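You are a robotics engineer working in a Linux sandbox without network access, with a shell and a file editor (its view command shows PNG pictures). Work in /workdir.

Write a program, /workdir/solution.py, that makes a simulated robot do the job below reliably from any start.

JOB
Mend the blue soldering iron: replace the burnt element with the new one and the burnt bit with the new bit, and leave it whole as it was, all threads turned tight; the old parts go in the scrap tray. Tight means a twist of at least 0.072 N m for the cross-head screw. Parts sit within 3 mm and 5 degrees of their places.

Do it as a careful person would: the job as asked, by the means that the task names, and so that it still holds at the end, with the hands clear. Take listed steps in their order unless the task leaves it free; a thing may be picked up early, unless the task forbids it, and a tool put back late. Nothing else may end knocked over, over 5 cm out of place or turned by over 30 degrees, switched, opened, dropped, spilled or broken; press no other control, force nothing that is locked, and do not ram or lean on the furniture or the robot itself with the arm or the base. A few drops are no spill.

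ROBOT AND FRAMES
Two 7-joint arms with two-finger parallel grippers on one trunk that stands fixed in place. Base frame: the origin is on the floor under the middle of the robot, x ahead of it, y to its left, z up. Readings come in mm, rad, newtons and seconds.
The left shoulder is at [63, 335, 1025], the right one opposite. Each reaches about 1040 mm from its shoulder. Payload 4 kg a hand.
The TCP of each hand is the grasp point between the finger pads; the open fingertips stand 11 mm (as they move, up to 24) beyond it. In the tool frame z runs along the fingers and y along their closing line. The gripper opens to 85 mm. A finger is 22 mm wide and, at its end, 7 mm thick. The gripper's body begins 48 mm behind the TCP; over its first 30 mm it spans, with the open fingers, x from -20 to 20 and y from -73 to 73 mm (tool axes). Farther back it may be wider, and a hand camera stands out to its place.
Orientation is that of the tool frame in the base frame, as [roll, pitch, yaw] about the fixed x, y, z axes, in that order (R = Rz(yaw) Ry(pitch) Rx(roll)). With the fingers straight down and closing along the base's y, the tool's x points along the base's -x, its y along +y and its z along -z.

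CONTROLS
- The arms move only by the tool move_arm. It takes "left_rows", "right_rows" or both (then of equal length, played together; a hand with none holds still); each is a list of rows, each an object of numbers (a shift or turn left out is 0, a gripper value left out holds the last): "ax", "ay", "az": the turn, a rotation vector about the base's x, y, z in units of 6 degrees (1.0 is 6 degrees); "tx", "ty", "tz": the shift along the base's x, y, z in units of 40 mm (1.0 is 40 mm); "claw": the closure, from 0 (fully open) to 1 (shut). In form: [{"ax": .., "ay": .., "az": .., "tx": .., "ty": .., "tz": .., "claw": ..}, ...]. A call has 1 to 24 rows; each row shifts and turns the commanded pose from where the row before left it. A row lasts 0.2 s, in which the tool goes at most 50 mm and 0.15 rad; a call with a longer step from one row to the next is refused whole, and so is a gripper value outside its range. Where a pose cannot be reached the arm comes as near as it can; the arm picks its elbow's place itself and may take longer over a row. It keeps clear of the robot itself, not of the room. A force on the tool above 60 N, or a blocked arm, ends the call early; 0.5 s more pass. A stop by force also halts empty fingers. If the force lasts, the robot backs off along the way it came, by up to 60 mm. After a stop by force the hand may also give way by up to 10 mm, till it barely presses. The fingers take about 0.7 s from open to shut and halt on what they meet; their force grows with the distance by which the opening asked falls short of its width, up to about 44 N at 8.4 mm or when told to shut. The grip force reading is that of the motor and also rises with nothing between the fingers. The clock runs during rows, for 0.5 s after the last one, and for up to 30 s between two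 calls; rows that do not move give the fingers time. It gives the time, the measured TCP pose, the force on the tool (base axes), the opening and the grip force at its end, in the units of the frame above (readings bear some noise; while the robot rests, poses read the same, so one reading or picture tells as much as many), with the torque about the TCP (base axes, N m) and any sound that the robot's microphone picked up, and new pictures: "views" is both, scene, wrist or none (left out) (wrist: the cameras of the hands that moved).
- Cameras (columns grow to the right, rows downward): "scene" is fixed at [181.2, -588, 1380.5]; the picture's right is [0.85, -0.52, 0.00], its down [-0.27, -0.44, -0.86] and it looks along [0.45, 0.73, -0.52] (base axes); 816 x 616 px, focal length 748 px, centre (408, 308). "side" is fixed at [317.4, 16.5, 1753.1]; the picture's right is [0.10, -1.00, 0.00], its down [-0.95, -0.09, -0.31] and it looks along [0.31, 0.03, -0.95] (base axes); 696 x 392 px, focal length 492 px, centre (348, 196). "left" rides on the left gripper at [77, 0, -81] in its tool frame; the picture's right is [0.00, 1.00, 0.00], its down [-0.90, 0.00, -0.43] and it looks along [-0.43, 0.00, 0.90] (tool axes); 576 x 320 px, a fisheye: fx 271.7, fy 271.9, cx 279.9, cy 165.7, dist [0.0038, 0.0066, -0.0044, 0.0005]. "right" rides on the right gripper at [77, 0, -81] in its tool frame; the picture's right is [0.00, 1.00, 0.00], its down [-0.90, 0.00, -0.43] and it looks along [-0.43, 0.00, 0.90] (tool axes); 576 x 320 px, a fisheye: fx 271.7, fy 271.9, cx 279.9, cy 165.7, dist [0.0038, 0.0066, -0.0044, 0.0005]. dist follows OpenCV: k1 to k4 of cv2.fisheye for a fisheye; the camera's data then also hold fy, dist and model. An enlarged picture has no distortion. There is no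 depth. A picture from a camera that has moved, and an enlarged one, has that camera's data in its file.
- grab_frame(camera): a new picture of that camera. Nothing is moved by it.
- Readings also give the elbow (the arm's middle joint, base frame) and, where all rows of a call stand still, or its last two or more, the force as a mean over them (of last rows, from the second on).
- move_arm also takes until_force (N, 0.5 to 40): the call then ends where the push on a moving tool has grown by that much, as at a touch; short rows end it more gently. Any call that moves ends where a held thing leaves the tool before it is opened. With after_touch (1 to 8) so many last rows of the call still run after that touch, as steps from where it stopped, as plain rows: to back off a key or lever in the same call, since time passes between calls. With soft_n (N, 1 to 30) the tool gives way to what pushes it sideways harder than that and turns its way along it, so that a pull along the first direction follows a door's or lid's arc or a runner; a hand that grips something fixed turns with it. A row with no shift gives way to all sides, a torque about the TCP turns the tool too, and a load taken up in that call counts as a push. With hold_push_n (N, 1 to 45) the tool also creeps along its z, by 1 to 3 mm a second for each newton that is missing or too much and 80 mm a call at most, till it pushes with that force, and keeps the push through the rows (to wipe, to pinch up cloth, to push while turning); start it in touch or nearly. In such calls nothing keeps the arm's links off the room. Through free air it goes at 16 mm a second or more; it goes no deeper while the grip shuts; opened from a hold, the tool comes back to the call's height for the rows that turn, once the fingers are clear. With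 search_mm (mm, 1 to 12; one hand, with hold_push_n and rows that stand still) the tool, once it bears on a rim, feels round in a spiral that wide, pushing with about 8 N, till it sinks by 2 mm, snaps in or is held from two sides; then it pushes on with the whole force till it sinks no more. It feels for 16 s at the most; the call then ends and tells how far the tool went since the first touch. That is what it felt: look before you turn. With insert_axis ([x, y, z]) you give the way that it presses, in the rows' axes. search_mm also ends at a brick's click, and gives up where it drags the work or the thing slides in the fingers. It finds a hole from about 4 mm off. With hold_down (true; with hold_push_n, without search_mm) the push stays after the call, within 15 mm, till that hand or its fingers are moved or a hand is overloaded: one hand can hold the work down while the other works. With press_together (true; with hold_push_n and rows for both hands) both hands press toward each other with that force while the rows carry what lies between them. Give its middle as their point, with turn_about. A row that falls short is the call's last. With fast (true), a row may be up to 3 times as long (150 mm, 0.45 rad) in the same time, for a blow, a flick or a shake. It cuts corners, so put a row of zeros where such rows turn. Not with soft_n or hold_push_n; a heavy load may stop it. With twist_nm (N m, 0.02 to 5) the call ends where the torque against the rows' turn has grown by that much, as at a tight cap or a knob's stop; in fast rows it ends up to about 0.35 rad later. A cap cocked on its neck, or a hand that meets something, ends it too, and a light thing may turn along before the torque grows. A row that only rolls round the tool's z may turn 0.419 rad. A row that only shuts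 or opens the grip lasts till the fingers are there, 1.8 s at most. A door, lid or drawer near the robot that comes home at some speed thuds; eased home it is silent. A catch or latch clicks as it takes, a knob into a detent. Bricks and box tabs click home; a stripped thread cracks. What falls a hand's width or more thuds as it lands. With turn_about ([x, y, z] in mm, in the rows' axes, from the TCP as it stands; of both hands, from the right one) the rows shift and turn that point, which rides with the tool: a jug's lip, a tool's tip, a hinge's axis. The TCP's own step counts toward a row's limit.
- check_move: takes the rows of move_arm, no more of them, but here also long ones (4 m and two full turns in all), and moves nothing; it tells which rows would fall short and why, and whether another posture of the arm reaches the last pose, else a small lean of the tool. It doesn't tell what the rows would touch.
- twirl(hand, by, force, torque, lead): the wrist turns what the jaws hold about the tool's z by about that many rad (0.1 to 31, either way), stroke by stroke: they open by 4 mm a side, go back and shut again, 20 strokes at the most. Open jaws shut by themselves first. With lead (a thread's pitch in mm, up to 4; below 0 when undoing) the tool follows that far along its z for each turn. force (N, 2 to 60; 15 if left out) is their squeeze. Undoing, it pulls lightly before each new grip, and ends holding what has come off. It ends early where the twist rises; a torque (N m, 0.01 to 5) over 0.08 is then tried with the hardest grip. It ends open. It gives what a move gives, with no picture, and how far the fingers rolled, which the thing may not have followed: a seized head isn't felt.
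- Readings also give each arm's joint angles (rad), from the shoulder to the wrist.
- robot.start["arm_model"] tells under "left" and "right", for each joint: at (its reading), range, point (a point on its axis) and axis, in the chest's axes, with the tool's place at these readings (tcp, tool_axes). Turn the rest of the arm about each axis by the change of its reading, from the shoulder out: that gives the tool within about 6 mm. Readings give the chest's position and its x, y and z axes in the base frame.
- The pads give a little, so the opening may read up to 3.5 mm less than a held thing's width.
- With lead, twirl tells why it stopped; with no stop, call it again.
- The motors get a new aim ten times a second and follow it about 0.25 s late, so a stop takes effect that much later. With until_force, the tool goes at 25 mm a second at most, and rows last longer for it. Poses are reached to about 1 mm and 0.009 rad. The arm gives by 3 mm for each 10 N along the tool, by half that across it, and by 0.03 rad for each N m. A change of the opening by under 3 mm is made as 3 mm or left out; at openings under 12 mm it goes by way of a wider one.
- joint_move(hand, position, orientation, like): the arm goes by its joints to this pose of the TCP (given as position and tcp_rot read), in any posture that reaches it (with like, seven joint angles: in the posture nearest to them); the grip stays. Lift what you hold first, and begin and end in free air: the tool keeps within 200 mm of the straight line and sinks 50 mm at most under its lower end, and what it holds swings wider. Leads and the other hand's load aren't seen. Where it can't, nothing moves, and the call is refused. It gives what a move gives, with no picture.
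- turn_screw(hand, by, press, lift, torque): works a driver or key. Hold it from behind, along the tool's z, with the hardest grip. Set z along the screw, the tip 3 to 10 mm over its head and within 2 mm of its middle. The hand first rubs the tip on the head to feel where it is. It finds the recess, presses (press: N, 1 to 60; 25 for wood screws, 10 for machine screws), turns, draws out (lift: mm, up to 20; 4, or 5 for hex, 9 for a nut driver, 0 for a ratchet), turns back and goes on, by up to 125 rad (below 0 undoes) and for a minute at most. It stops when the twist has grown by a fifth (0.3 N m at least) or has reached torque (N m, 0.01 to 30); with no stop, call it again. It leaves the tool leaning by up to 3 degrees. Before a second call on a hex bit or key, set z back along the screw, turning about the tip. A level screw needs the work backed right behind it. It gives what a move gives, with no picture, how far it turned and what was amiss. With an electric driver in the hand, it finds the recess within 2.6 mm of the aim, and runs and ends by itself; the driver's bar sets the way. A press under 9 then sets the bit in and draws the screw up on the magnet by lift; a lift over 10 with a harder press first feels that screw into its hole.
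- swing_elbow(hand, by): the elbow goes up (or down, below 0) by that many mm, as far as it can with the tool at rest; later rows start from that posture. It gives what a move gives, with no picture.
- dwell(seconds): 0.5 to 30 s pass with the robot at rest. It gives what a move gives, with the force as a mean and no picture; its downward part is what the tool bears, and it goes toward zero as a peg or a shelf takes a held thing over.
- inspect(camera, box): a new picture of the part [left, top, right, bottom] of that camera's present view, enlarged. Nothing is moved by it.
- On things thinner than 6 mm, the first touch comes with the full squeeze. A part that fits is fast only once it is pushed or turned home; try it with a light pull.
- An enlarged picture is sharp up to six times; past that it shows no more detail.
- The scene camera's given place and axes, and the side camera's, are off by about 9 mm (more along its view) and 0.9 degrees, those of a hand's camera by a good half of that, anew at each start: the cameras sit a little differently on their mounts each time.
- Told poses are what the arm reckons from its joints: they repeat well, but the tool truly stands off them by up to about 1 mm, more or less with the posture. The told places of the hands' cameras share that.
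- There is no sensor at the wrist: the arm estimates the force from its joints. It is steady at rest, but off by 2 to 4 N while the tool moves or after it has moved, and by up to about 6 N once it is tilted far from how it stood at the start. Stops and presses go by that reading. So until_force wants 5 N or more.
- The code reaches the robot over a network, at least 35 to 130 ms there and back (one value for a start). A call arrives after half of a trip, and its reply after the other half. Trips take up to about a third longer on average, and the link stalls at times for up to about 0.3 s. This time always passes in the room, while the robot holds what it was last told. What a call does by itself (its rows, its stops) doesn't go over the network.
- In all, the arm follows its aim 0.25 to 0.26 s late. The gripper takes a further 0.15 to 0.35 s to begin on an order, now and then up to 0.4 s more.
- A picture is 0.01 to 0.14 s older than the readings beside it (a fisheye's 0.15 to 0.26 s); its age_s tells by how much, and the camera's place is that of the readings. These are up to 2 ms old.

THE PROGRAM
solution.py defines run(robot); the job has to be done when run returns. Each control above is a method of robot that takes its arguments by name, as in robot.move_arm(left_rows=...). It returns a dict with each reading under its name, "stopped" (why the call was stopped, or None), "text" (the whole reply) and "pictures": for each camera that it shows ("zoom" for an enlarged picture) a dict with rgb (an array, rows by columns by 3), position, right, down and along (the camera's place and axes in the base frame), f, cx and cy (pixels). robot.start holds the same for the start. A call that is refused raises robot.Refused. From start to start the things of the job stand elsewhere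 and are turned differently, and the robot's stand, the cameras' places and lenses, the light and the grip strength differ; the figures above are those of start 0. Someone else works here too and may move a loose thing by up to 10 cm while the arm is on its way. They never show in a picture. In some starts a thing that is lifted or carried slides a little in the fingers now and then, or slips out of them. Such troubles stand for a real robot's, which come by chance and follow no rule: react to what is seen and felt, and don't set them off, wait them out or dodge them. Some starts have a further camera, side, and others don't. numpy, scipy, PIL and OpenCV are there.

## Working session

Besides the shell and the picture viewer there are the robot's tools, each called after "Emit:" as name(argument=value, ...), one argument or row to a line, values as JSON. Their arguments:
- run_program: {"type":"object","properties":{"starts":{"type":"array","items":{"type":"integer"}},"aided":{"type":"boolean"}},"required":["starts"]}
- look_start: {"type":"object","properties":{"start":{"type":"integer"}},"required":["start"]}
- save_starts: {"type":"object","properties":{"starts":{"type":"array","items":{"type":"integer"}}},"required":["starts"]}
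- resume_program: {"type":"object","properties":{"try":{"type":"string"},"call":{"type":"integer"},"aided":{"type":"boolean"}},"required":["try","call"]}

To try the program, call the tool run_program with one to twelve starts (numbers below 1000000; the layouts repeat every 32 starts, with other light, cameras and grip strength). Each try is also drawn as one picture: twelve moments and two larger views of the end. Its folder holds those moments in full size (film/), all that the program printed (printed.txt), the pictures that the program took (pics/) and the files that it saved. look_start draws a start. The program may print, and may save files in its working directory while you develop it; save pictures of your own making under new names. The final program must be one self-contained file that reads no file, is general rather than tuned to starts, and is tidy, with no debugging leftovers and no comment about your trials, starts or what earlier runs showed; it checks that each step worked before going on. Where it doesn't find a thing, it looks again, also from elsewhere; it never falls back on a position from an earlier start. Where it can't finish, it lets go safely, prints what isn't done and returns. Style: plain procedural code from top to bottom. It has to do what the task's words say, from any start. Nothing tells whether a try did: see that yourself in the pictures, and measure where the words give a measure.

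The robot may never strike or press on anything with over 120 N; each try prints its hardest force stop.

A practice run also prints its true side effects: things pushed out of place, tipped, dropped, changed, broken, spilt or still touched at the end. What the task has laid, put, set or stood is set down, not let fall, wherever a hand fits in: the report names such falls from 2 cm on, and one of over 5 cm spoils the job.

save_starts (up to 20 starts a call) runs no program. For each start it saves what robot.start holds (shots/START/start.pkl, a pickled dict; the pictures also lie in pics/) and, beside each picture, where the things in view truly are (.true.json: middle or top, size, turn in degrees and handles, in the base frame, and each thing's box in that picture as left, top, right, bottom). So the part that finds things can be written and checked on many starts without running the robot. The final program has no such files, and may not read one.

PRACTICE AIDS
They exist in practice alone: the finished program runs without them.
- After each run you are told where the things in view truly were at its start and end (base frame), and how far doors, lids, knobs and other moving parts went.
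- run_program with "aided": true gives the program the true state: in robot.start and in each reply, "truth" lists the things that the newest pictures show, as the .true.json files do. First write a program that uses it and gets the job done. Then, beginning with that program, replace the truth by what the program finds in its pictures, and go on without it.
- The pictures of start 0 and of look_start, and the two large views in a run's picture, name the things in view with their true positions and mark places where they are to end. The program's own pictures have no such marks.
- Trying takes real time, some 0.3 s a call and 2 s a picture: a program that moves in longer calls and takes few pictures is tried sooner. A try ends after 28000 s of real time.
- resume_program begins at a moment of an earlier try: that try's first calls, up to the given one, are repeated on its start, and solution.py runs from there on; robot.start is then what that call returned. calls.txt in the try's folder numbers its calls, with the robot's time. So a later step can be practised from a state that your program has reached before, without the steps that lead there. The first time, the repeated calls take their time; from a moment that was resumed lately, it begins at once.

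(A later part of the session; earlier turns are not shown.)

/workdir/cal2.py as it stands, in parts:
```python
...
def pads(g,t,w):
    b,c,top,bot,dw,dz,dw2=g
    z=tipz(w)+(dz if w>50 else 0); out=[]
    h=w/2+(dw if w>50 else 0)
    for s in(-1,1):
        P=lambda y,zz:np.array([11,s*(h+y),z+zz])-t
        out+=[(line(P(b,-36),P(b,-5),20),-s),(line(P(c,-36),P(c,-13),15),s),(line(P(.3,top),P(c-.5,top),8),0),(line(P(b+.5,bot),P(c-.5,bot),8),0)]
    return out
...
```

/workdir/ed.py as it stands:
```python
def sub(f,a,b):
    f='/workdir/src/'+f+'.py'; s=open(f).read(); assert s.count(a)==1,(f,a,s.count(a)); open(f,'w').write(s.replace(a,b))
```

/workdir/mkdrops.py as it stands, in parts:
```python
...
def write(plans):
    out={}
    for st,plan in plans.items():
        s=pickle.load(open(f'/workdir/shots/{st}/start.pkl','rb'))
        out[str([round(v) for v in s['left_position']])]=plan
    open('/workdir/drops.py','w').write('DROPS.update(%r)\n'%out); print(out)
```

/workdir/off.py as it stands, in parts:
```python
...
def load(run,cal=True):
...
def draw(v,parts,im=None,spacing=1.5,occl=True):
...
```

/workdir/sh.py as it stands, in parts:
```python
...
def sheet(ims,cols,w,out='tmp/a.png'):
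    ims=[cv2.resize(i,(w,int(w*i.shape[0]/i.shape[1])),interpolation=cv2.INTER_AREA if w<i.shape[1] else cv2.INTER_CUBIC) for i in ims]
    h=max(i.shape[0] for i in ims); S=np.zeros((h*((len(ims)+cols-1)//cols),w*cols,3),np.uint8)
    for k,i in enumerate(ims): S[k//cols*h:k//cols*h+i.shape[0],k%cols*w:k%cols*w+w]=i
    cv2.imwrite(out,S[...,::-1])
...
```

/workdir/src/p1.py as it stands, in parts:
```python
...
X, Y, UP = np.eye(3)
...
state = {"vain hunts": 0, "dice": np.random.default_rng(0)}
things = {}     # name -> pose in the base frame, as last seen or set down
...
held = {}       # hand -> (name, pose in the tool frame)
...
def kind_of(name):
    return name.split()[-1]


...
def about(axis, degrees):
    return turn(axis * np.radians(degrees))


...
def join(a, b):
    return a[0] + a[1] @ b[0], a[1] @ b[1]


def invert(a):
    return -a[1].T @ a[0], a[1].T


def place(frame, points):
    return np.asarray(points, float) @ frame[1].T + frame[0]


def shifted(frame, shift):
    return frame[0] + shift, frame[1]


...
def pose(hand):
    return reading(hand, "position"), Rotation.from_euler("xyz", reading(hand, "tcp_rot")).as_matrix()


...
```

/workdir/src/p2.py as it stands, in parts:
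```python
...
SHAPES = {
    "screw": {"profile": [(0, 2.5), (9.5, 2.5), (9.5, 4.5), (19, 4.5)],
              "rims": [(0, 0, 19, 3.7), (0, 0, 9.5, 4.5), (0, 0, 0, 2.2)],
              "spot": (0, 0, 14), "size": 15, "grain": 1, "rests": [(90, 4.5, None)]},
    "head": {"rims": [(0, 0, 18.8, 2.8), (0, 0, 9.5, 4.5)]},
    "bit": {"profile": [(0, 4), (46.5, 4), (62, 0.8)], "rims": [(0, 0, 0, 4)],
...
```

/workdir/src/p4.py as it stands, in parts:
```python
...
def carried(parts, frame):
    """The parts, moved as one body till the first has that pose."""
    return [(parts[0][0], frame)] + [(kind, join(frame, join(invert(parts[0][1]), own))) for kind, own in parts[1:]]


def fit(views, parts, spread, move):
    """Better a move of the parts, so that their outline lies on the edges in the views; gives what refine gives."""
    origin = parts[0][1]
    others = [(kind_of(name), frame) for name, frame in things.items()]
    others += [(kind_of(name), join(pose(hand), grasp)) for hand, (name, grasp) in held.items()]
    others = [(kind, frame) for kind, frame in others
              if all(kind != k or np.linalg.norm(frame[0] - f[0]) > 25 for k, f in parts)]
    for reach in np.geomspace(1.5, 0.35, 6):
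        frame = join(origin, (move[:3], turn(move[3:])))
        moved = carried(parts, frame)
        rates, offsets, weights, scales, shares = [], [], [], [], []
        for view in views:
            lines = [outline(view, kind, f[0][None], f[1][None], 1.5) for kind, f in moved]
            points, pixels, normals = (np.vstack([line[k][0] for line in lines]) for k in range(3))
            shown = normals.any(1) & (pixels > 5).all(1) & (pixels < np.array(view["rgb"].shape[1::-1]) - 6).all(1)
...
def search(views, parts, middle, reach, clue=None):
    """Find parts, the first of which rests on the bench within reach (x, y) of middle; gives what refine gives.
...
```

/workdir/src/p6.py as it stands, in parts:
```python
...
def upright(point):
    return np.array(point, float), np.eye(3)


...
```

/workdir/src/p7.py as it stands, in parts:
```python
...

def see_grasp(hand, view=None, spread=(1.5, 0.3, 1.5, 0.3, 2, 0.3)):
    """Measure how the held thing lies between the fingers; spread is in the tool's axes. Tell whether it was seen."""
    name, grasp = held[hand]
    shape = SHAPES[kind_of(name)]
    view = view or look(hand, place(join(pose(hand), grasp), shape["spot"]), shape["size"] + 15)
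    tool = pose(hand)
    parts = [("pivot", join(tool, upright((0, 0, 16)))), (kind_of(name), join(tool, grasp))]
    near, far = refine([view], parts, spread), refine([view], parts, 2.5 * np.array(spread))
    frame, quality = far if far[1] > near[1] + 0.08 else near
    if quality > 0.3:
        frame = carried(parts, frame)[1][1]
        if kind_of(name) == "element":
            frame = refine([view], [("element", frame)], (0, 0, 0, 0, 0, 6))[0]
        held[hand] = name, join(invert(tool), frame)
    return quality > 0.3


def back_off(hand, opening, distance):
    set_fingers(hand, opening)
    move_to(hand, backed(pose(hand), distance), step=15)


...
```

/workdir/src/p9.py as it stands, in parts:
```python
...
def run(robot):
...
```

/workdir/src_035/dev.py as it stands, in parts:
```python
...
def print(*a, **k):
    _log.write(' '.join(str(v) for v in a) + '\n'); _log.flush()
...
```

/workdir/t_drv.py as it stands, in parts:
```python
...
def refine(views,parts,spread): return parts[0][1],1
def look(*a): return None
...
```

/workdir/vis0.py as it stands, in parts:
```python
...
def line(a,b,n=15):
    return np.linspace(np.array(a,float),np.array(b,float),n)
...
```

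View /workdir/tmp/a.png

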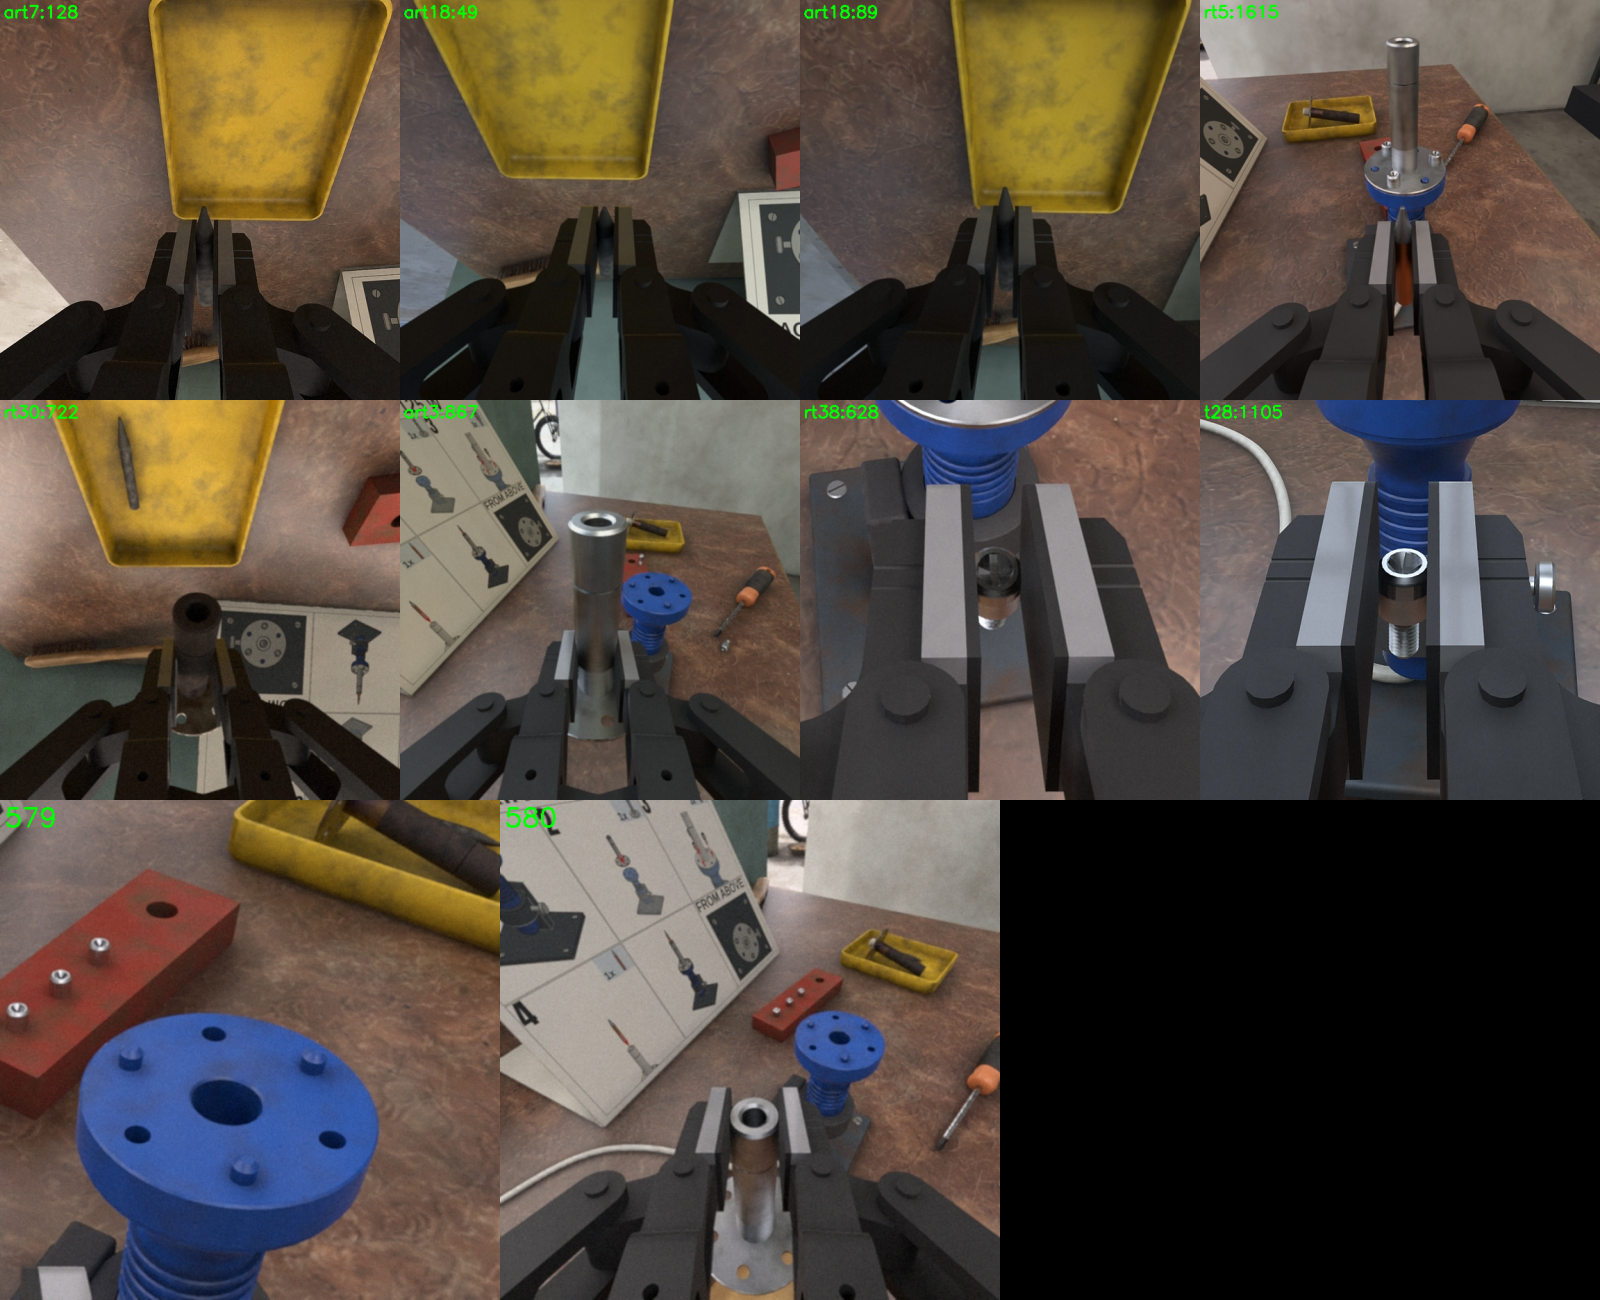

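```bash
cd /workdir; cat ed.py; cp -r src src_036; python - <<'E'
from ed import sub
sub('p4','''    others += [(kind_of(name), join(pose(hand), grasp)) for hand, (name, grasp) in held.items()]
''','''    others += [(kind_of(name), join(pose(hand), grasp)) for hand, (name, grasp) in held.items()
               if kind_of(name) not in dict(parts)]
''')
s=open('src/p7.py').read()
a=s.index('def see_grasp'); b=s.index('def back_off')
s=s[:a]+'''def fit_grasp(hand, view, spread, slide=0, swing=0):
    """Fit the held thing to a view, after sliding it along its axis and swinging it about the fingers' closing line.

    spread is in the tool's axes. Gives the thing's pose and the fit's quality.
    """
    (name, grasp), pads = held[hand], join(pose(hand), upright(16 * UP))
    guess = join((pads[0], pads[1] @ about(Y, swing)), shifted(join(grasp, upright(slide * UP)), -16 * UP))
    parts = [("pivot", pads), (kind_of(name), guess)]
    frame, quality = refine([view], parts, spread)
    return carried(parts, frame)[1][1], quality


def see_grasp(hand, view=None, spread=(1.5, 0.3, 1.5, 0.3, 2, 0.3)):
    """Measure how the held thing lies between the fingers; tell whether it was seen.

    Without a view the hand's own camera looks, and also for a thing that has slid or swung far.
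    """
    name, grasp = held[hand]
    shape, wider, own_view = SHAPES[kind_of(name)], 2.5 * np.array(spread), view is None
    view = view or look(hand, place(join(pose(hand), grasp), shape["spot"]), shape["size"] + 15)
    near, far = fit_grasp(hand, view, spread), fit_grasp(hand, view, wider)
    frame, quality = far if far[1] > near[1] + 0.08 else near
    if own_view and quality < 0.55:
        slides = place(invert(grasp), 16 * UP)[2] - np.arange(4, min(shape["profile"][-1][0], 100), 11)
        far = max((fit_grasp(hand, view, wider, *slip) for slip in itertools.product(slides, (-15, 0, 15))),
                  key=lambda each: each[1])
        frame, quality = far if far[1] > max(quality + 0.12, 0.45) else (frame, quality)
    if quality > 0.3:
        if kind_of(name) == "element":
            frame = refine([view], [("element", frame)], (0, 0, 0, 0, 0, 6))[0]
        held[hand] = name, join(invert(pose(hand)), frame)
    return quality > 0.3


'''+s[b:]
open('src/p7.py','w').write(s)
E
cat > t_g2.py <<'E'
import os; os.environ['OMP_NUM_THREADS']=os.environ['OPENBLAS_NUM_THREADS']='1'
exec(open('/workdir/offall.py').read()); cv2.setNumThreads(1)
import re
from multiprocessing import Pool
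def setview(v):
    h=v['hand']; state['now']=dict(state['now']); state['now'][h+'_position']=v['tool'][0]; state['now'][h+'_tcp_rot']=Rotation.from_matrix(v['tool'][1]).as_euler('xyz')
    things.clear(); things.update(v['things']); held.clear(); held.update({h:v['held'][h]})
def job(run):
    try: V,D=load(run,False)
    except Exception as e: return []
    V={v['n']:v for v in V}; out=[]
    L=[l for l in open(f'runs/{run}/log.txt') if 'fit#' in l]; ns=[]
    for a,b in zip(L,L[1:]):
        ma,mb=[re.search(r"fit#(\d+) v \[(\d+)\] \['pivot', '(\w+)'\] q ([\d.]+)",x) for x in (a,b)]
        if ma and mb and ma[2]==mb[2] and ma[3]==mb[3] and int(ma[2]) in V and V[int(ma[2])]['hand'] in V[int(ma[2])]['held']: ns.append(int(ma[2]))
    if run.startswith('037'): ns+=[n for n,v in V.items() if v['hand']=='left' and 'left' in v['held']]
    for n in dict.fromkeys(ns):
        v=V[n]; setview(v); h=v['hand']; name,grasp=held[h]; k=kind_of(name); t=time.time()
        sp=np.array((1.5,0.3,1.5,0.3,2,0.3))
        near,far=fit_grasp(h,v,sp),fit_grasp(h,v,2.5*sp); fr,q=far if far[1]>near[1]+0.08 else near
        slides = place(invert(grasp), 16 * UP)[2] - np.arange(4, min(SHAPES[k]["profile"][-1][0], 100), 11)
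        R=[]
        for slip in itertools.product(slides,(-15,0,15)):
            f,qq=fit_grasp(h,v,2.5*sp,*slip); e=np.outer((0,SHAPES[k]['profile'][-1][0]),UP)
            R.append((qq,np.linalg.norm(place(f,e)-place(fr,e),axis=1).max(),slip))
        same=max([r[0] for r in R if r[1]<5],default=0); wrong=max([r for r in R if r[1]>=5],default=(0,0,0))
        print(run,n,h,k,'q %.2f refound %.2f other %.2f at %.0f'%(q,same,wrong[0],wrong[1]),np.round(wrong[2]),'t %.0f'%(time.time()-t),'<<<<' if wrong[0]>q+0.05 else '',flush=True)
if __name__=='__main__':
    with Pool(2) as P: P.map(job,sys.argv[1:],1)
E
timeout 560 python t_g2.py 037_start2 037_start1002 033_start7 032_start18 033_start18 034_start5 030_start30 034_start3 > tmp/g2.txt 2>&1; sort -k4,4 -k6,6n tmp/g2.txt
```

```text
def sub(f,a,b):
    f='/workdir/src/'+f+'.py'; s=open(f).read(); assert s.count(a)==1,(f,a,s.count(a)); open(f,'w').write(s.replace(a,b))
030_start30 49 right bit q 0.30 refound 0.38 other 0.43 at 15 [16.  0.] t 1 <<<<
033_start7 128 right bit q 0.32 refound 0.29 other 0.61 at 21 [-19.  15.] t 1 <<<<
032_start18 49 right bit q 0.37 refound 0.00 other 0.47 at 14 [ -6. -15.] t 1 <<<<
034_start5 1615 left bit q 0.37 refound 0.36 other 0.49 at 7 [-8.  0.] t 1 <<<<
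037_start2 48 right bit q 0.42 refound 0.42 other 0.31 at 16 [-17.   0.] t 1 
033_start18 89 right bit q 0.45 refound 0.48 other 0.52 at 24 [-20.  15.] t 1 <<<<
034_start3 157 right bit q 0.48 refound 0.48 other 0.53 at 11 [  2. -15.] t 1 
037_start1002 47 right bit q 0.49 refound 0.00 other 0.46 at 5 [6. 0.] t 1 
033_start18 1326 left bit q 0.50 refound 0.47 other 0.53 at 6 [-6.  0.] t 1 
034_start3 1530 left bit q 0.51 refound 0.47 other 0.45 at 15 [16.  0.] t 1 
034_start5 210 right bit q 0.55 refound 0.48 other 0.62 at 6 [-8.  0.] t 1 <<<<
037_start2 93 left driver q 0.33 refound 0.34 other 0.30 at 8 [-11. -15.] t 3 
037_start2 96 left driver q 0.34 refound 0.34 other 0.33 at 51 [ -0. -15.] t 3 
030_start30 444 right driver q 0.47 refound 0.50 other 0.58 at 32 [ 15. -15.] t 3 <<<<
034_start3 478 left driver q 0.47 refound 0.00 other 0.55 at 16 [-17.   0.] t 3 <<<<
034_start5 1582 left driver q 0.49 refound 0.47 other 0.55 at 14 [-13. -15.] t 3 <<<<
034_start5 1077 left driver q 0.50 refound 0.53 other 0.55 at 6 [ -4. -15.] t 3 <<<<
034_start5 543 left driver q 0.50 refound 0.53 other 0.52 at 17 [-21.   0.] t 3 
032_start18 453 left driver q 0.51 refound 0.57 other 0.57 at 12 [-13.   0.] t 3 <<<<
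037_start1002 80 left driver q 0.54 refound 0.59 other 0.45 at 8 [-11.   0.] t 3 
033_start7 528 left driver q 0.55 refound 0.54 other 0.52 at 5 [8. 0.] t 3 
030_start30 430 left driver q 0.57 refound 0.60 other 0.52 at 16 [-12. -15.] t 3 
033_start18 139 right driver q 0.57 refound 0.00 other 0.68 at 16 [ -6. -15.] t 3 <<<<
033_start18 494 left driver q 0.57 refound 0.60 other 0.58 at 12 [-14.   0.] t 3 
034_start5 554 right driver q 0.57 refound 0.00 other 0.63 at 26 [ -6. -15.] t 3 <<<<
037_start1002 83 left driver q 0.57 refound 0.60 other 0.47 at 8 [11.  0.] t 3 
037_start2 87 left driver q 0.58 refound 0.61 other 0.41 at 22 [22.  0.] t 3 
037_start1002 75 left driver q 0.59 refound 0.62 other 0.49 at 8 [11.  0.] t 3 
032_start18 107 right driver q 0.60 refound 0.00 other 0.66 at 5 [5. 0.] t 3 <<<<
037_start1002 86 left driver q 0.61 refound 0.62 other 0.53 at 10 [ 11. -15.] t 3 
037_start2 74 left driver q 0.61 refound 0.64 other 0.51 at 12 [-11.   0.] t 3 
037_start2 90 left driver q 0.61 refound 0.64 other 0.52 at 9 [11.  0.] t 3 
032_start18 463 right driver q 0.62 refound 0.60 other 0.67 at 22 [ -6. -15.] t 3 
033_start18 506 right driver q 0.62 refound 0.63 other 0.67 at 20 [ -5. -15.] t 3 <<<<
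037_start2 84 left driver q 0.62 refound 0.59 other 0.47 at 11 [-11.   0.] t 3 
030_start30 105 right driver q 0.63 refound 0.00 other 0.67 at 8 [5. 0.] t 3 
037_start1002 89 left driver q 0.63 refound 0.63 other 0.53 at 7 [11.  0.] t 3 
037_start1002 92 left driver q 0.65 refound 0.65 other 0.53 at 7 [11.  0.] t 3 
034_start3 1092 right driver q 0.66 refound 0.00 other 0.69 at 22 [  5. -15.] t 3 
034_start3 179 right driver q 0.66 refound 0.00 other 0.65 at 13 [-6.  0.] t 3 
034_start3 490 right driver q 0.67 refound 0.70 other 0.69 at 25 [ -6. -15.] t 3 
034_start5 1597 right driver q 0.67 refound 0.69 other 0.65 at 8 [ 5. 15.] t 3 
033_start7 540 right driver q 0.68 refound 0.00 other 0.68 at 13 [-6.  0.] t 3 
037_start2 66 right driver q 0.68 refound 0.67 other 0.67 at 10 [-7.  0.] t 3 
034_start3 1476 right driver q 0.71 refound 0.72 other 0.60 at 29 [ -6. -15.] t 3 
034_start5 1089 right driver q 0.71 refound 0.71 other 0.66 at 17 [-6.  0.] t 3 
033_start7 174 right driver q 0.72 refound 0.52 other 0.73 at 12 [-6.  0.] t 3 
034_start5 232 right driver q 0.72 refound 0.00 other 0.65 at 12 [-6.  0.] t 3 
034_start5 1036 right driver q 0.74 refound 0.00 other 0.67 at 9 [ 5. 15.] t 3 
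034_start5 1235 right driver q 0.75 refound 0.00 other 0.68 at 9 [ 5. 15.] t 3 
037_start1002 66 right driver q 0.76 refound 0.00 other 0.71 at 12 [-6.  0.] t 3 
030_start30 722 right element q 0.26 refound 0.00 other 0.60 at 29 [-28.   0.] t 3 <<<<
032_start18 757 left element q 0.50 refound 0.53 other 0.40 at 14 [  7. -15.] t 3 
034_start3 867 left element q 0.52 refound 0.53 other 0.40 at 11 [ 17. -15.] t 3 
034_start3 870 left element q 0.56 refound 0.59 other 0.47 at 7 [ -4. -15.] t 3 
034_start3 748 right element q 0.62 refound 0.70 other 0.55 at 6 [ -4. -15.] t 3 
033_start18 884 right element q 0.67 refound 0.67 other 0.52 at 7 [-5. 15.] t 3 
033_start18 967 left element q 0.67 refound 0.65 other 0.49 at 6 [  6. -15.] t 3 
030_start30 748 left element q 0.68 refound 0.72 other 0.52 at 9 [17.  0.] t 3 
033_start7 762 right element q 0.70 refound 0.71 other 0.49 at 12 [-15.   0.] t 3 
033_start7 765 right element q 0.73 refound 0.70 other 0.43 at 22 [-25.   0.] t 3 
034_start5 768 right element q 0.75 refound 0.77 other 0.58 at 6 [  6. -15.] t 3 
034_start5 793 right element q 0.75 refound 0.82 other 0.54 at 5 [  5. -15.] t 3 
034_start5 1160 left screw q 0.46 refound 0.45 other 0.44 at 12 [ 18. -15.] t 0 
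034_start3 973 left screw q 0.53 refound 0.00 other 0.44 at 8 [  7. -15.] t 0 
034_start5 979 right screw q 0.54 refound 0.25 other 0.47 at 9 [  8. -15.] t 0 
033_start18 1256 left screw q 0.57 refound 0.00 other 0.50 at 8 [  8. -15.] t 0 
034_start3 1035 right screw q 0.58 refound 0.00 other 0.51 at 12 [ 19. -15.] t 0 
034_start5 892 left screw q 0.58 refound 0.51 other 0.45 at 9 [  7. -15.] t 0 
030_start30 465 right screw q 0.60 refound 0.00 other 0.33 at 17 [ 20. -15.] t 0 
034_start5 591 left screw q 0.61 refound 0.00 other 0.36 at 12 [ 9. 15.] t 0 
032_start18 497 right screw q 0.62 refound 0.00 other 0.29 at 9 [  9. -15.] t 0 
032_start18 824 left screw q 0.63 refound 0.55 other 0.51 at 7 [  7. -15.] t 0 
033_start18 1125 left screw q 0.63 refound 0.51 other 0.50 at 7 [  7. -15.] t 0 
030_start30 681 left screw q 0.64 refound 0.00 other 0.33 at 10 [  9. -15.] t 0 
033_start18 534 right screw q 0.64 refound 0.00 other 0.29 at 20 [21. 15.] t 0 
034_start5 1198 left screw q 0.64 refound 0.00 other 0.47 at 6 [7. 0.] t 0 
033_start7 584 right screw q 0.66 refound 0.00 other 0.31 at 20 [ 21. -15.] t 0 
034_start5 655 left screw q 0.67 refound 0.00 other 0.34 at 11 [  9. -15.] t 0 
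030_start30 684 left screw q 0.68 refound 0.00 other 0.32 at 20 [20. 15.] t 0 
034_start5 624 right screw q 0.74 refound 0.00 other 0.45 at 10 [10. 15.] t 0 
034_start3 1068 left screw q 0.75 refound 0.00 other 0.55 at 7 [ 8. 15.] t 0 
```

```bash
cd /workdir; cat > t_g3.py <<'E'
exec(open('/workdir/t_g2.py').read().split('def job')[0])
V,D=load('037_start2',False); V={v['n']:v for v in V}; ims=[]
for n in (90,93,96):
    v=V[n]; setview(v); sp=np.array((1.5,0.3,1.5,0.3,2,0.3)); R=[]
    for sw in (-24,-16,-8,0,8,16):
        f,q=fit_grasp('left',v,2.5*sp,0,sw); g=join(invert(v['tool']),f); R.append((q,f))
        print(n,sw,'q %.2f'%q,'grip',place(g,(0,0,43)),'tip',place(g,(0,0,204)),'mid',place(f,(0,0,102)))
    ims.append(draw(v,[('driver',max(R,key=lambda r:r[0])[1])]))
sheet(ims,3,530,'tmp/a.png')
E
python t_g3.py
```

```text
90 -24 q 0.25 grip [10.62 -0.59  3.99] tip [-14.53  -0.04 163.02] mid [ 528.34    1.47 1036.39]
90 -16 q 0.59 grip [ 0.59 -0.32  1.16] tip [ -4.82  -0.31 162.06] mid [ 526.14    1.16 1039.13]
90 -8 q 0.65 grip [ 0.39 -0.3   0.75] tip [ -2.78  -0.42 161.72] mid [ 526.53    1.78 1039.18]
90 0 q 0.65 grip [ 0.33 -0.3   0.84] tip [ -2.66  -0.42 161.81] mid [ 526.54    1.72 1039.11]
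90 8 q 0.64 grip [ 0.28 -0.29  0.91] tip [ -2.59  -0.42 161.89] mid [ 526.55    1.67 1039.05]
90 16 q 0.63 grip [ 0.17 -0.29  1.08] tip [ -2.34  -0.43 162.06] mid [ 526.58    1.57 1038.91]
93 -24 q 0.28 grip [ 1.97 -0.45 -1.58] tip [-41.78  -4.79 153.3 ] mid [ 565.08   62.9  1096.32]
93 -16 q 0.29 grip [ 2.02 -0.44 -1.84] tip [-41.24  -4.86 153.18] mid [ 564.82   62.91 1096.49]
93 -8 q 0.29 grip [ 2.05 -0.41 -2.02] tip [-40.73  -4.93 153.13] mid [ 564.6    62.94 1096.6 ]
93 0 q 0.33 grip [ 2.12 -0.39 -2.37] tip [-40.2   -5.01 152.9 ] mid [ 564.32   62.93 1096.87]
93 8 q 0.38 grip [7.77 0.44 0.91] tip [  3.46  -1.48 161.84] mid [ 547.23   71.96 1090.42]
93 16 q 0.16 grip [-7.21 -0.88 -3.  ] tip [ 19.74  -2.41 155.72] mid [ 549.44   68.71 1094.97]
96 -24 q 0.28 grip [ 2.11 -0.46 -2.01] tip [-41.14  -4.77 153.01] mid [ 592.93   26.83 1098.99]
96 -16 q 0.33 grip [ 2.31 -0.42 -2.76] tip [-40.04  -4.92 152.51] mid [ 592.31   27.1  1099.5 ]
96 -8 q 0.33 grip [ 2.33 -0.41 -2.88] tip [-39.78  -4.96 152.45] mid [ 592.19   27.15 1099.57]
96 0 q 0.34 grip [10.55 -0.43  2.19] tip [  9.68   0.9  163.18] mid [ 574.15   37.9  1086.97]
96 8 q 0.25 grip [-5.05 -0.65 -0.78] tip [ 15.32   0.89 158.92] mid [ 580.22   34.94 1092.2 ]
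96 16 q 0.27 grip [-6.7  -0.89 -0.81] tip [ 24.59   0.98 157.1 ] mid [ 577.96   35.9  1092.29]
```

```bash
cd /workdir; python - <<'E'
import re,glob,numpy as np
rows=[]
for f in sorted(glob.glob('runs/03[0-4]*/log.txt')):
    L=open(f).read().split('\n'); name=''
    for i,l in enumerate(L):
        m=re.search(r">take \((.*?),",l)
        if m: name=m[1]
        m=re.search(r"lower_into\s+-> (\w+) foot-goal \[(.*?)\] F \[(.*?)\]",l)
        if m: rows.append((name.split()[-1],m[1],float(m[2].split()[2]),float(m[3].split()[2]),sum('TOUCH' in x for x in L[i-3:i]),'TOUCH' in L[i-1],f.split('/')[1]))
for k in ('screw','element','bit'):
    r=sorted([x for x in rows if x[0]==k],key=lambda x:x[2]); print(k,len(r),'no touch:',[x for x in r if not x[5]]); print(np.round([x[2] for x in r],1))
E
cat > t_g4.py <<'E'
exec(open('/workdir/t_g2.py').read().split('def job')[0])
for run in sorted(glob.glob('runs/03[0-4]*/D.pkl')):
    run=run.split('/')[1]; V,D=load(run,False); V={v['n']:v for v in V}
    for l in open(f'runs/{run}/log.txt'):
        m=re.search(r"fit#(\d+) v \[(\d+)\] \['pivot', 'driver'\] q ([\d.]+)",l)
        if m and int(m[2]) in V and V[int(m[2])]['hand']=='left' and 'left' in V[int(m[2])]['held']:
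            v=V.pop(int(m[2])); setview(v); g0=held['left'][1]; out=[]
            for sp in ((1.5,0.3,1.5,0.3,2,0.3),(3.75,.75,3.75,.75,5,.75)):
                f,q=fit_grasp('left',v,np.array(sp)); g=join(invert(v['tool']),f); out+=['q %.2f'%q,place(g,(0,0,204))-place(g0,(0,0,204)),place(g,(0,0,43))-place(g0,(0,0,43))]
            print(run,v['n'],place(g0,(0,0,204)),*out)
E
timeout 500 python t_g4.py
```

```text
screw 54 no touch: [('screw', 'True', -1.74, 4.1, 0, False, '032_start7'), ('screw', 'True', -1.36, 4.9, 0, False, '031_start21'), ('screw', 'True', -1.26, 2.7, 0, False, '033_start18'), ('screw', 'True', -1.12, 1.1, 0, False, '034_start27'), ('screw', 'True', -1.1, 6.2, 0, False, '034_start3'), ('screw', 'True', -0.91, 1.6, 0, False, '034_start27'), ('screw', 'True', -0.9, 3.8, 0, False, '032_start26'), ('screw', 'True', -0.85, 4.4, 0, False, '032_start18'), ('screw', 'True', -0.83, 2.2, 0, False, '030_start38'), ('screw', 'True', -0.81, 5.1, 0, False, '031_start4'), ('screw', 'True', -0.79, 4.0, 0, False, '034_start5'), ('screw', 'True', -0.73, 4.6, 0, False, '031_start21'), ('screw', 'True', -0.72, 4.9, 0, False, '031_start9'), ('screw', 'True', -0.71, 5.7, 0, False, '031_start21'), ('screw', 'True', -0.59, 3.5, 0, False, '030_start48'), ('screw', 'True', -0.49, 2.6, 0, False, '032_start7'), ('screw', 'True', -0.44, 5.5, 0, False, '030_start30'), ('screw', 'True', -0.41, 4.1, 0, False, '030_start30'), ('screw', 'True', -0.3, 5.5, 0, False, '030_start48'), ('screw', 'True', -0.3, 2.2, 0, False, '032_start26'), ('screw', 'True', -0.28, 4.3, 0, False, '030_start48'), ('screw', 'True', -0.28, 5.7, 0, False, '032_start18'), ('screw', 'True', -0.15, 5.6, 0, False, '031_start28'), ('screw', 'True', -0.14, 6.9, 0, False, '032_start7'), ('screw', 'True', 0.17, 5.9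, 0, False, '031_start28'), ('screw', 'True', 0.3, 5.0, 0, False, '034_start5'), ('screw', 'True', 0.66, 3.1, 0, False, '033_start26'), ('screw', 'True', 1.14, 14.2, 0, False, '031_start28')]
[-1.7 -1.4 -1.4 -1.3 -1.1 -1.1 -0.9 -0.9 -0.9 -0.8 -0.8 -0.8 -0.8 -0.8
 -0.7 -0.7 -0.7 -0.7 -0.7 -0.6 -0.6 -0.6 -0.5 -0.5 -0.4 -0.4 -0.4 -0.3
 -0.3 -0.3 -0.3 -0.3 -0.3 -0.2 -0.2 -0.2 -0.1 -0.   0.2  0.2  0.3  0.3
  0.4  0.5  0.5  0.5  0.7  0.8  0.8  1.1  1.1  1.4  2.3 14. ]
element 11 no touch: [('element', 'True', -1.6, 1.7, 0, False, '031_start4'), ('element', 'True', -1.57, 2.3, 0, False, '032_start18'), ('element', 'True', -1.31, 4.5, 0, False, '034_start5'), ('element', 'True', -1.28, 2.6, 0, False, '030_start30'), ('element', 'True', -0.89, 2.8, 0, False, '030_start38'), ('element', 'True', -0.61, -0.4, 0, False, '034_start3'), ('element', 'True', -0.39, 1.3, 0, False, '032_start7')]
[-1.6 -1.6 -1.6 -1.3 -1.3 -0.9 -0.8 -0.6 -0.4 -0.2 -0. ]
bit 10 no touch: [('bit', 'True', -4.21, 1.5, 0, False, '032_start13'), ('bit', 'True', -3.72, 2.5, 0, False, '031_start28'), ('bit', 'True', -3.53, 0.3, 0, False, '032_start26'), ('bit', 'True', -2.49, -0.7, 0, False, '031_start21'), ('bit', 'True', -0.6, 3.4, 0, False, '033_start18'), ('bit', 'True', -0.26, 7.3, 0, False, '034_start5'), ('bit', 'True', -0.18, 3.7, 0, False, '034_start3'), ('bit', 'True', 0.17, 3.7, 0, False, '030_start38')]
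[-4.2 -3.7 -3.5 -2.5 -0.6 -0.3 -0.2  0.2  0.8  1.1]
030_start11 417 [  0.6   -0.37 160.97] q 0.59 [-0.09  0.12 -0.28] [-0.4   0.15 -0.28] q 0.57 [-0.04  0.11 -0.27] [-0.45  0.22 -0.26]
030_start30 430 [ -0.43  -0.35 162.15] q 0.57 [ 2.27 -0.08 -0.54] [ 0.32  0.13 -0.52] q 0.54 [ 2.04 -0.27  1.02] [-1.51  0.73  1.07]
030_start38 418 [  0.07  -0.22 161.77] q 0.55 [-0.56 -0.22 -0.52] [ 0.69  0.01 -0.51] q 0.54 [-0.38 -0.32 -0.95] [ 0.92 -0.03 -0.95]
030_start38 1098 [  0.71  -0.72 159.33] q 0.45 [ 0.1  -0.74 -0.99] [-0.99  0.09 -0.97] q 0.49 [-0.19 -1.04 -1.88] [-0.12  0.39 -1.88]
030_start48 429 [ -3.9    0.02 161.01] q 0.53 [-5.86 -0.34 -1.03] [-0.51  0.01 -0.82] q 0.50 [-6.84 -0.36 -1.07] [-0.65  0.13 -0.82]
030_start48 918 [ -0.77  -0.01 156.78] q 0.39 [-3.57 -0.54 -0.48] [-0.42  0.09 -0.45] q 0.48 [-10.36  -0.53   0.83] [-4.34  0.72  0.95]
030_start48 1135 [  0.31   0.36 160.46] q 0.50 [ 0.56 -0.68 -0.69] [-0.35 -0.25 -0.68] q 0.48 [ 1.74 -0.94  1.43] [-2.47  0.24  1.54]
031_start21 491 [ -0.78   0.06 161.9 ] q 0.46 [ 1.99 -0.11  0.25] [0.31 0.   0.25] q 0.50 [ 2.39 -0.19 -0.85] [ 1.28  0.32 -0.86]
031_start28 421 [  0.52  -0.1  157.18] q 0.37 [-0.15 -0.07 -0.14] [ 1.08  0.31 -0.13] q 0.55 [ 2.74 -0.21 -1.69] [ 1.28  0.64 -1.69]
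031_start4 473 [ -3.73  -1.09 161.65] q 0.46 [ 0.05  0.13 -0.47] [ 0.61  0.15 -0.46] q 0.44 [2.67 0.22 1.94] [-2.41  0.15  1.96]
031_start9 1264 [ -9.58  -1.5  162.91] q 0.36 [-0.13  0.6  -1.46] [-1.51  0.17 -1.47] q 0.62 [-0.51  0.82 -0.71] [-2.68  0.75 -0.71]
032_start13 1214 [ -2.58   0.03 158.79] q 0.60 [ 2.29  0.02 -0.09] [-2.04  0.29 -0.12] q 0.62 [ 2.35 -0.01 -0.03] [-2.1   0.38 -0.06]
032_start18 453 [ -2.15   0.2  163.23] q 0.51 [ 1.37 -0.   -0.67] [-0.9  -0.08 -0.66] q 0.54 [ 0.44 -0.07 -1.24] [-0.93 -0.18 -1.24]
032_start26 521 [ -2.67   0.38 156.47] q 0.47 [1.83 0.19 0.03] [-0.3   0.08  0.05] q 0.53 [ 2.56  0.11 -0.21] [-0.42  0.19 -0.17]
032_start7 4308 [  2.45  -0.23 161.29] q 0.44 [ 0.34 -0.18 -0.57] [-1.29  0.01 -0.55] q 0.53 [-0.41 -0.41  0.49] [-2.68  0.23  0.53]
033_start13 563 [ -3.33  -0.1  159.62] q 0.54 [-0.05  0.12  0.15] [ 0.54 -0.12  0.16] q 0.50 [0.15 0.3  0.55] [-0.12 -0.56  0.55]
033_start13 717 [ -2.77  -1.66 164.66] q 0.53 [-0.26  0.84 -1.03] [-0.78 -0.11 -1.04] q 0.57 [-0.07  1.06  0.23] [-1.76 -0.5   0.22]
033_start13 790 [ -5.89   1.23 165.18] q 0.43 [-0.33 -0.29 -0.54] [-0.15 -0.14 -0.54] q 0.47 [ 0.65 -0.21 -2.37] [ 0.38 -0.25 -2.38]
033_start13 855 [ -3.34   0.06 163.2 ] q 0.45 [-0.26  0.48 -0.4 ] [-0.68 -0.07 -0.4 ] q 0.48 [ 0.08  0.58 -0.37] [-0.8  -0.12 -0.37]
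033_start18 494 [ -2.5   -0.3  163.61] q 0.49 [ 1.91 -0.13 -0.08] [ 0.15 -0.16 -0.07] q 0.57 [-0.21 -0.21 -0.79] [ 0.3  -0.42 -0.79]
033_start26 584 [ -1.03  -0.52 156.98] q 0.41 [-3.78  0.67 -0.17] [-1.18  0.19 -0.16] q 0.51 [-7.95  0.8  -1.6 ] [-0.45  0.47 -1.44]
033_start7 528 [ -3.12  -1.37 163.97] q 0.55 [ 0.27  0.69 -0.23] [-0.12  0.04 -0.24] q 0.54 [ 2.33  0.84 -0.58] [-0.22  0.06 -0.58]
034_start27 439 [ -0.78   0.33 162.5 ] q 0.57 [-0.47 -0.71 -0.56] [ 0.4  -0.11 -0.56] q 0.51 [ 0.35 -1.    1.06] [-1.21  0.34  1.07]
034_start27 1454 [ -1.38   0.06 161.59] q 0.47 [-0.72 -0.13 -0.23] [-0.41  0.2  -0.22] q 0.54 [ 1.22 -0.32 -0.54] [-0.3   0.53 -0.56]
034_start3 478 [ -1.07  -0.5  155.5 ] q 0.47 [ 0.03 -0.17 -0.33] [-0.23  0.08 -0.34] q 0.49 [ 1.33 -0.27  1.63] [-1.84  0.11  1.65]
034_start5 543 [ -0.02   0.63 160.25] q 0.50 [ 0.5   0.04 -0.48] [-0.06 -0.   -0.48] q 0.53 [ 1.06 -0.02  2.74] [-3.11 -0.06  2.78]
034_start5 1077 [-13.25  -0.8  164.35] q 0.50 [ 0.49 -0.76  0.03] [1.06 0.   0.07] q 0.52 [ 0.67 -0.93 -0.38] [ 1.37  0.05 -0.33]
034_start5 1582 [ -4.81  -0.37 163.2 ] q 0.49 [ 1.71  0.22 -0.51] [-0.67  0.17 -0.56] q 0.48 [ 2.16  0.22 -2.63] [-0.79  0.31 -2.69]
```

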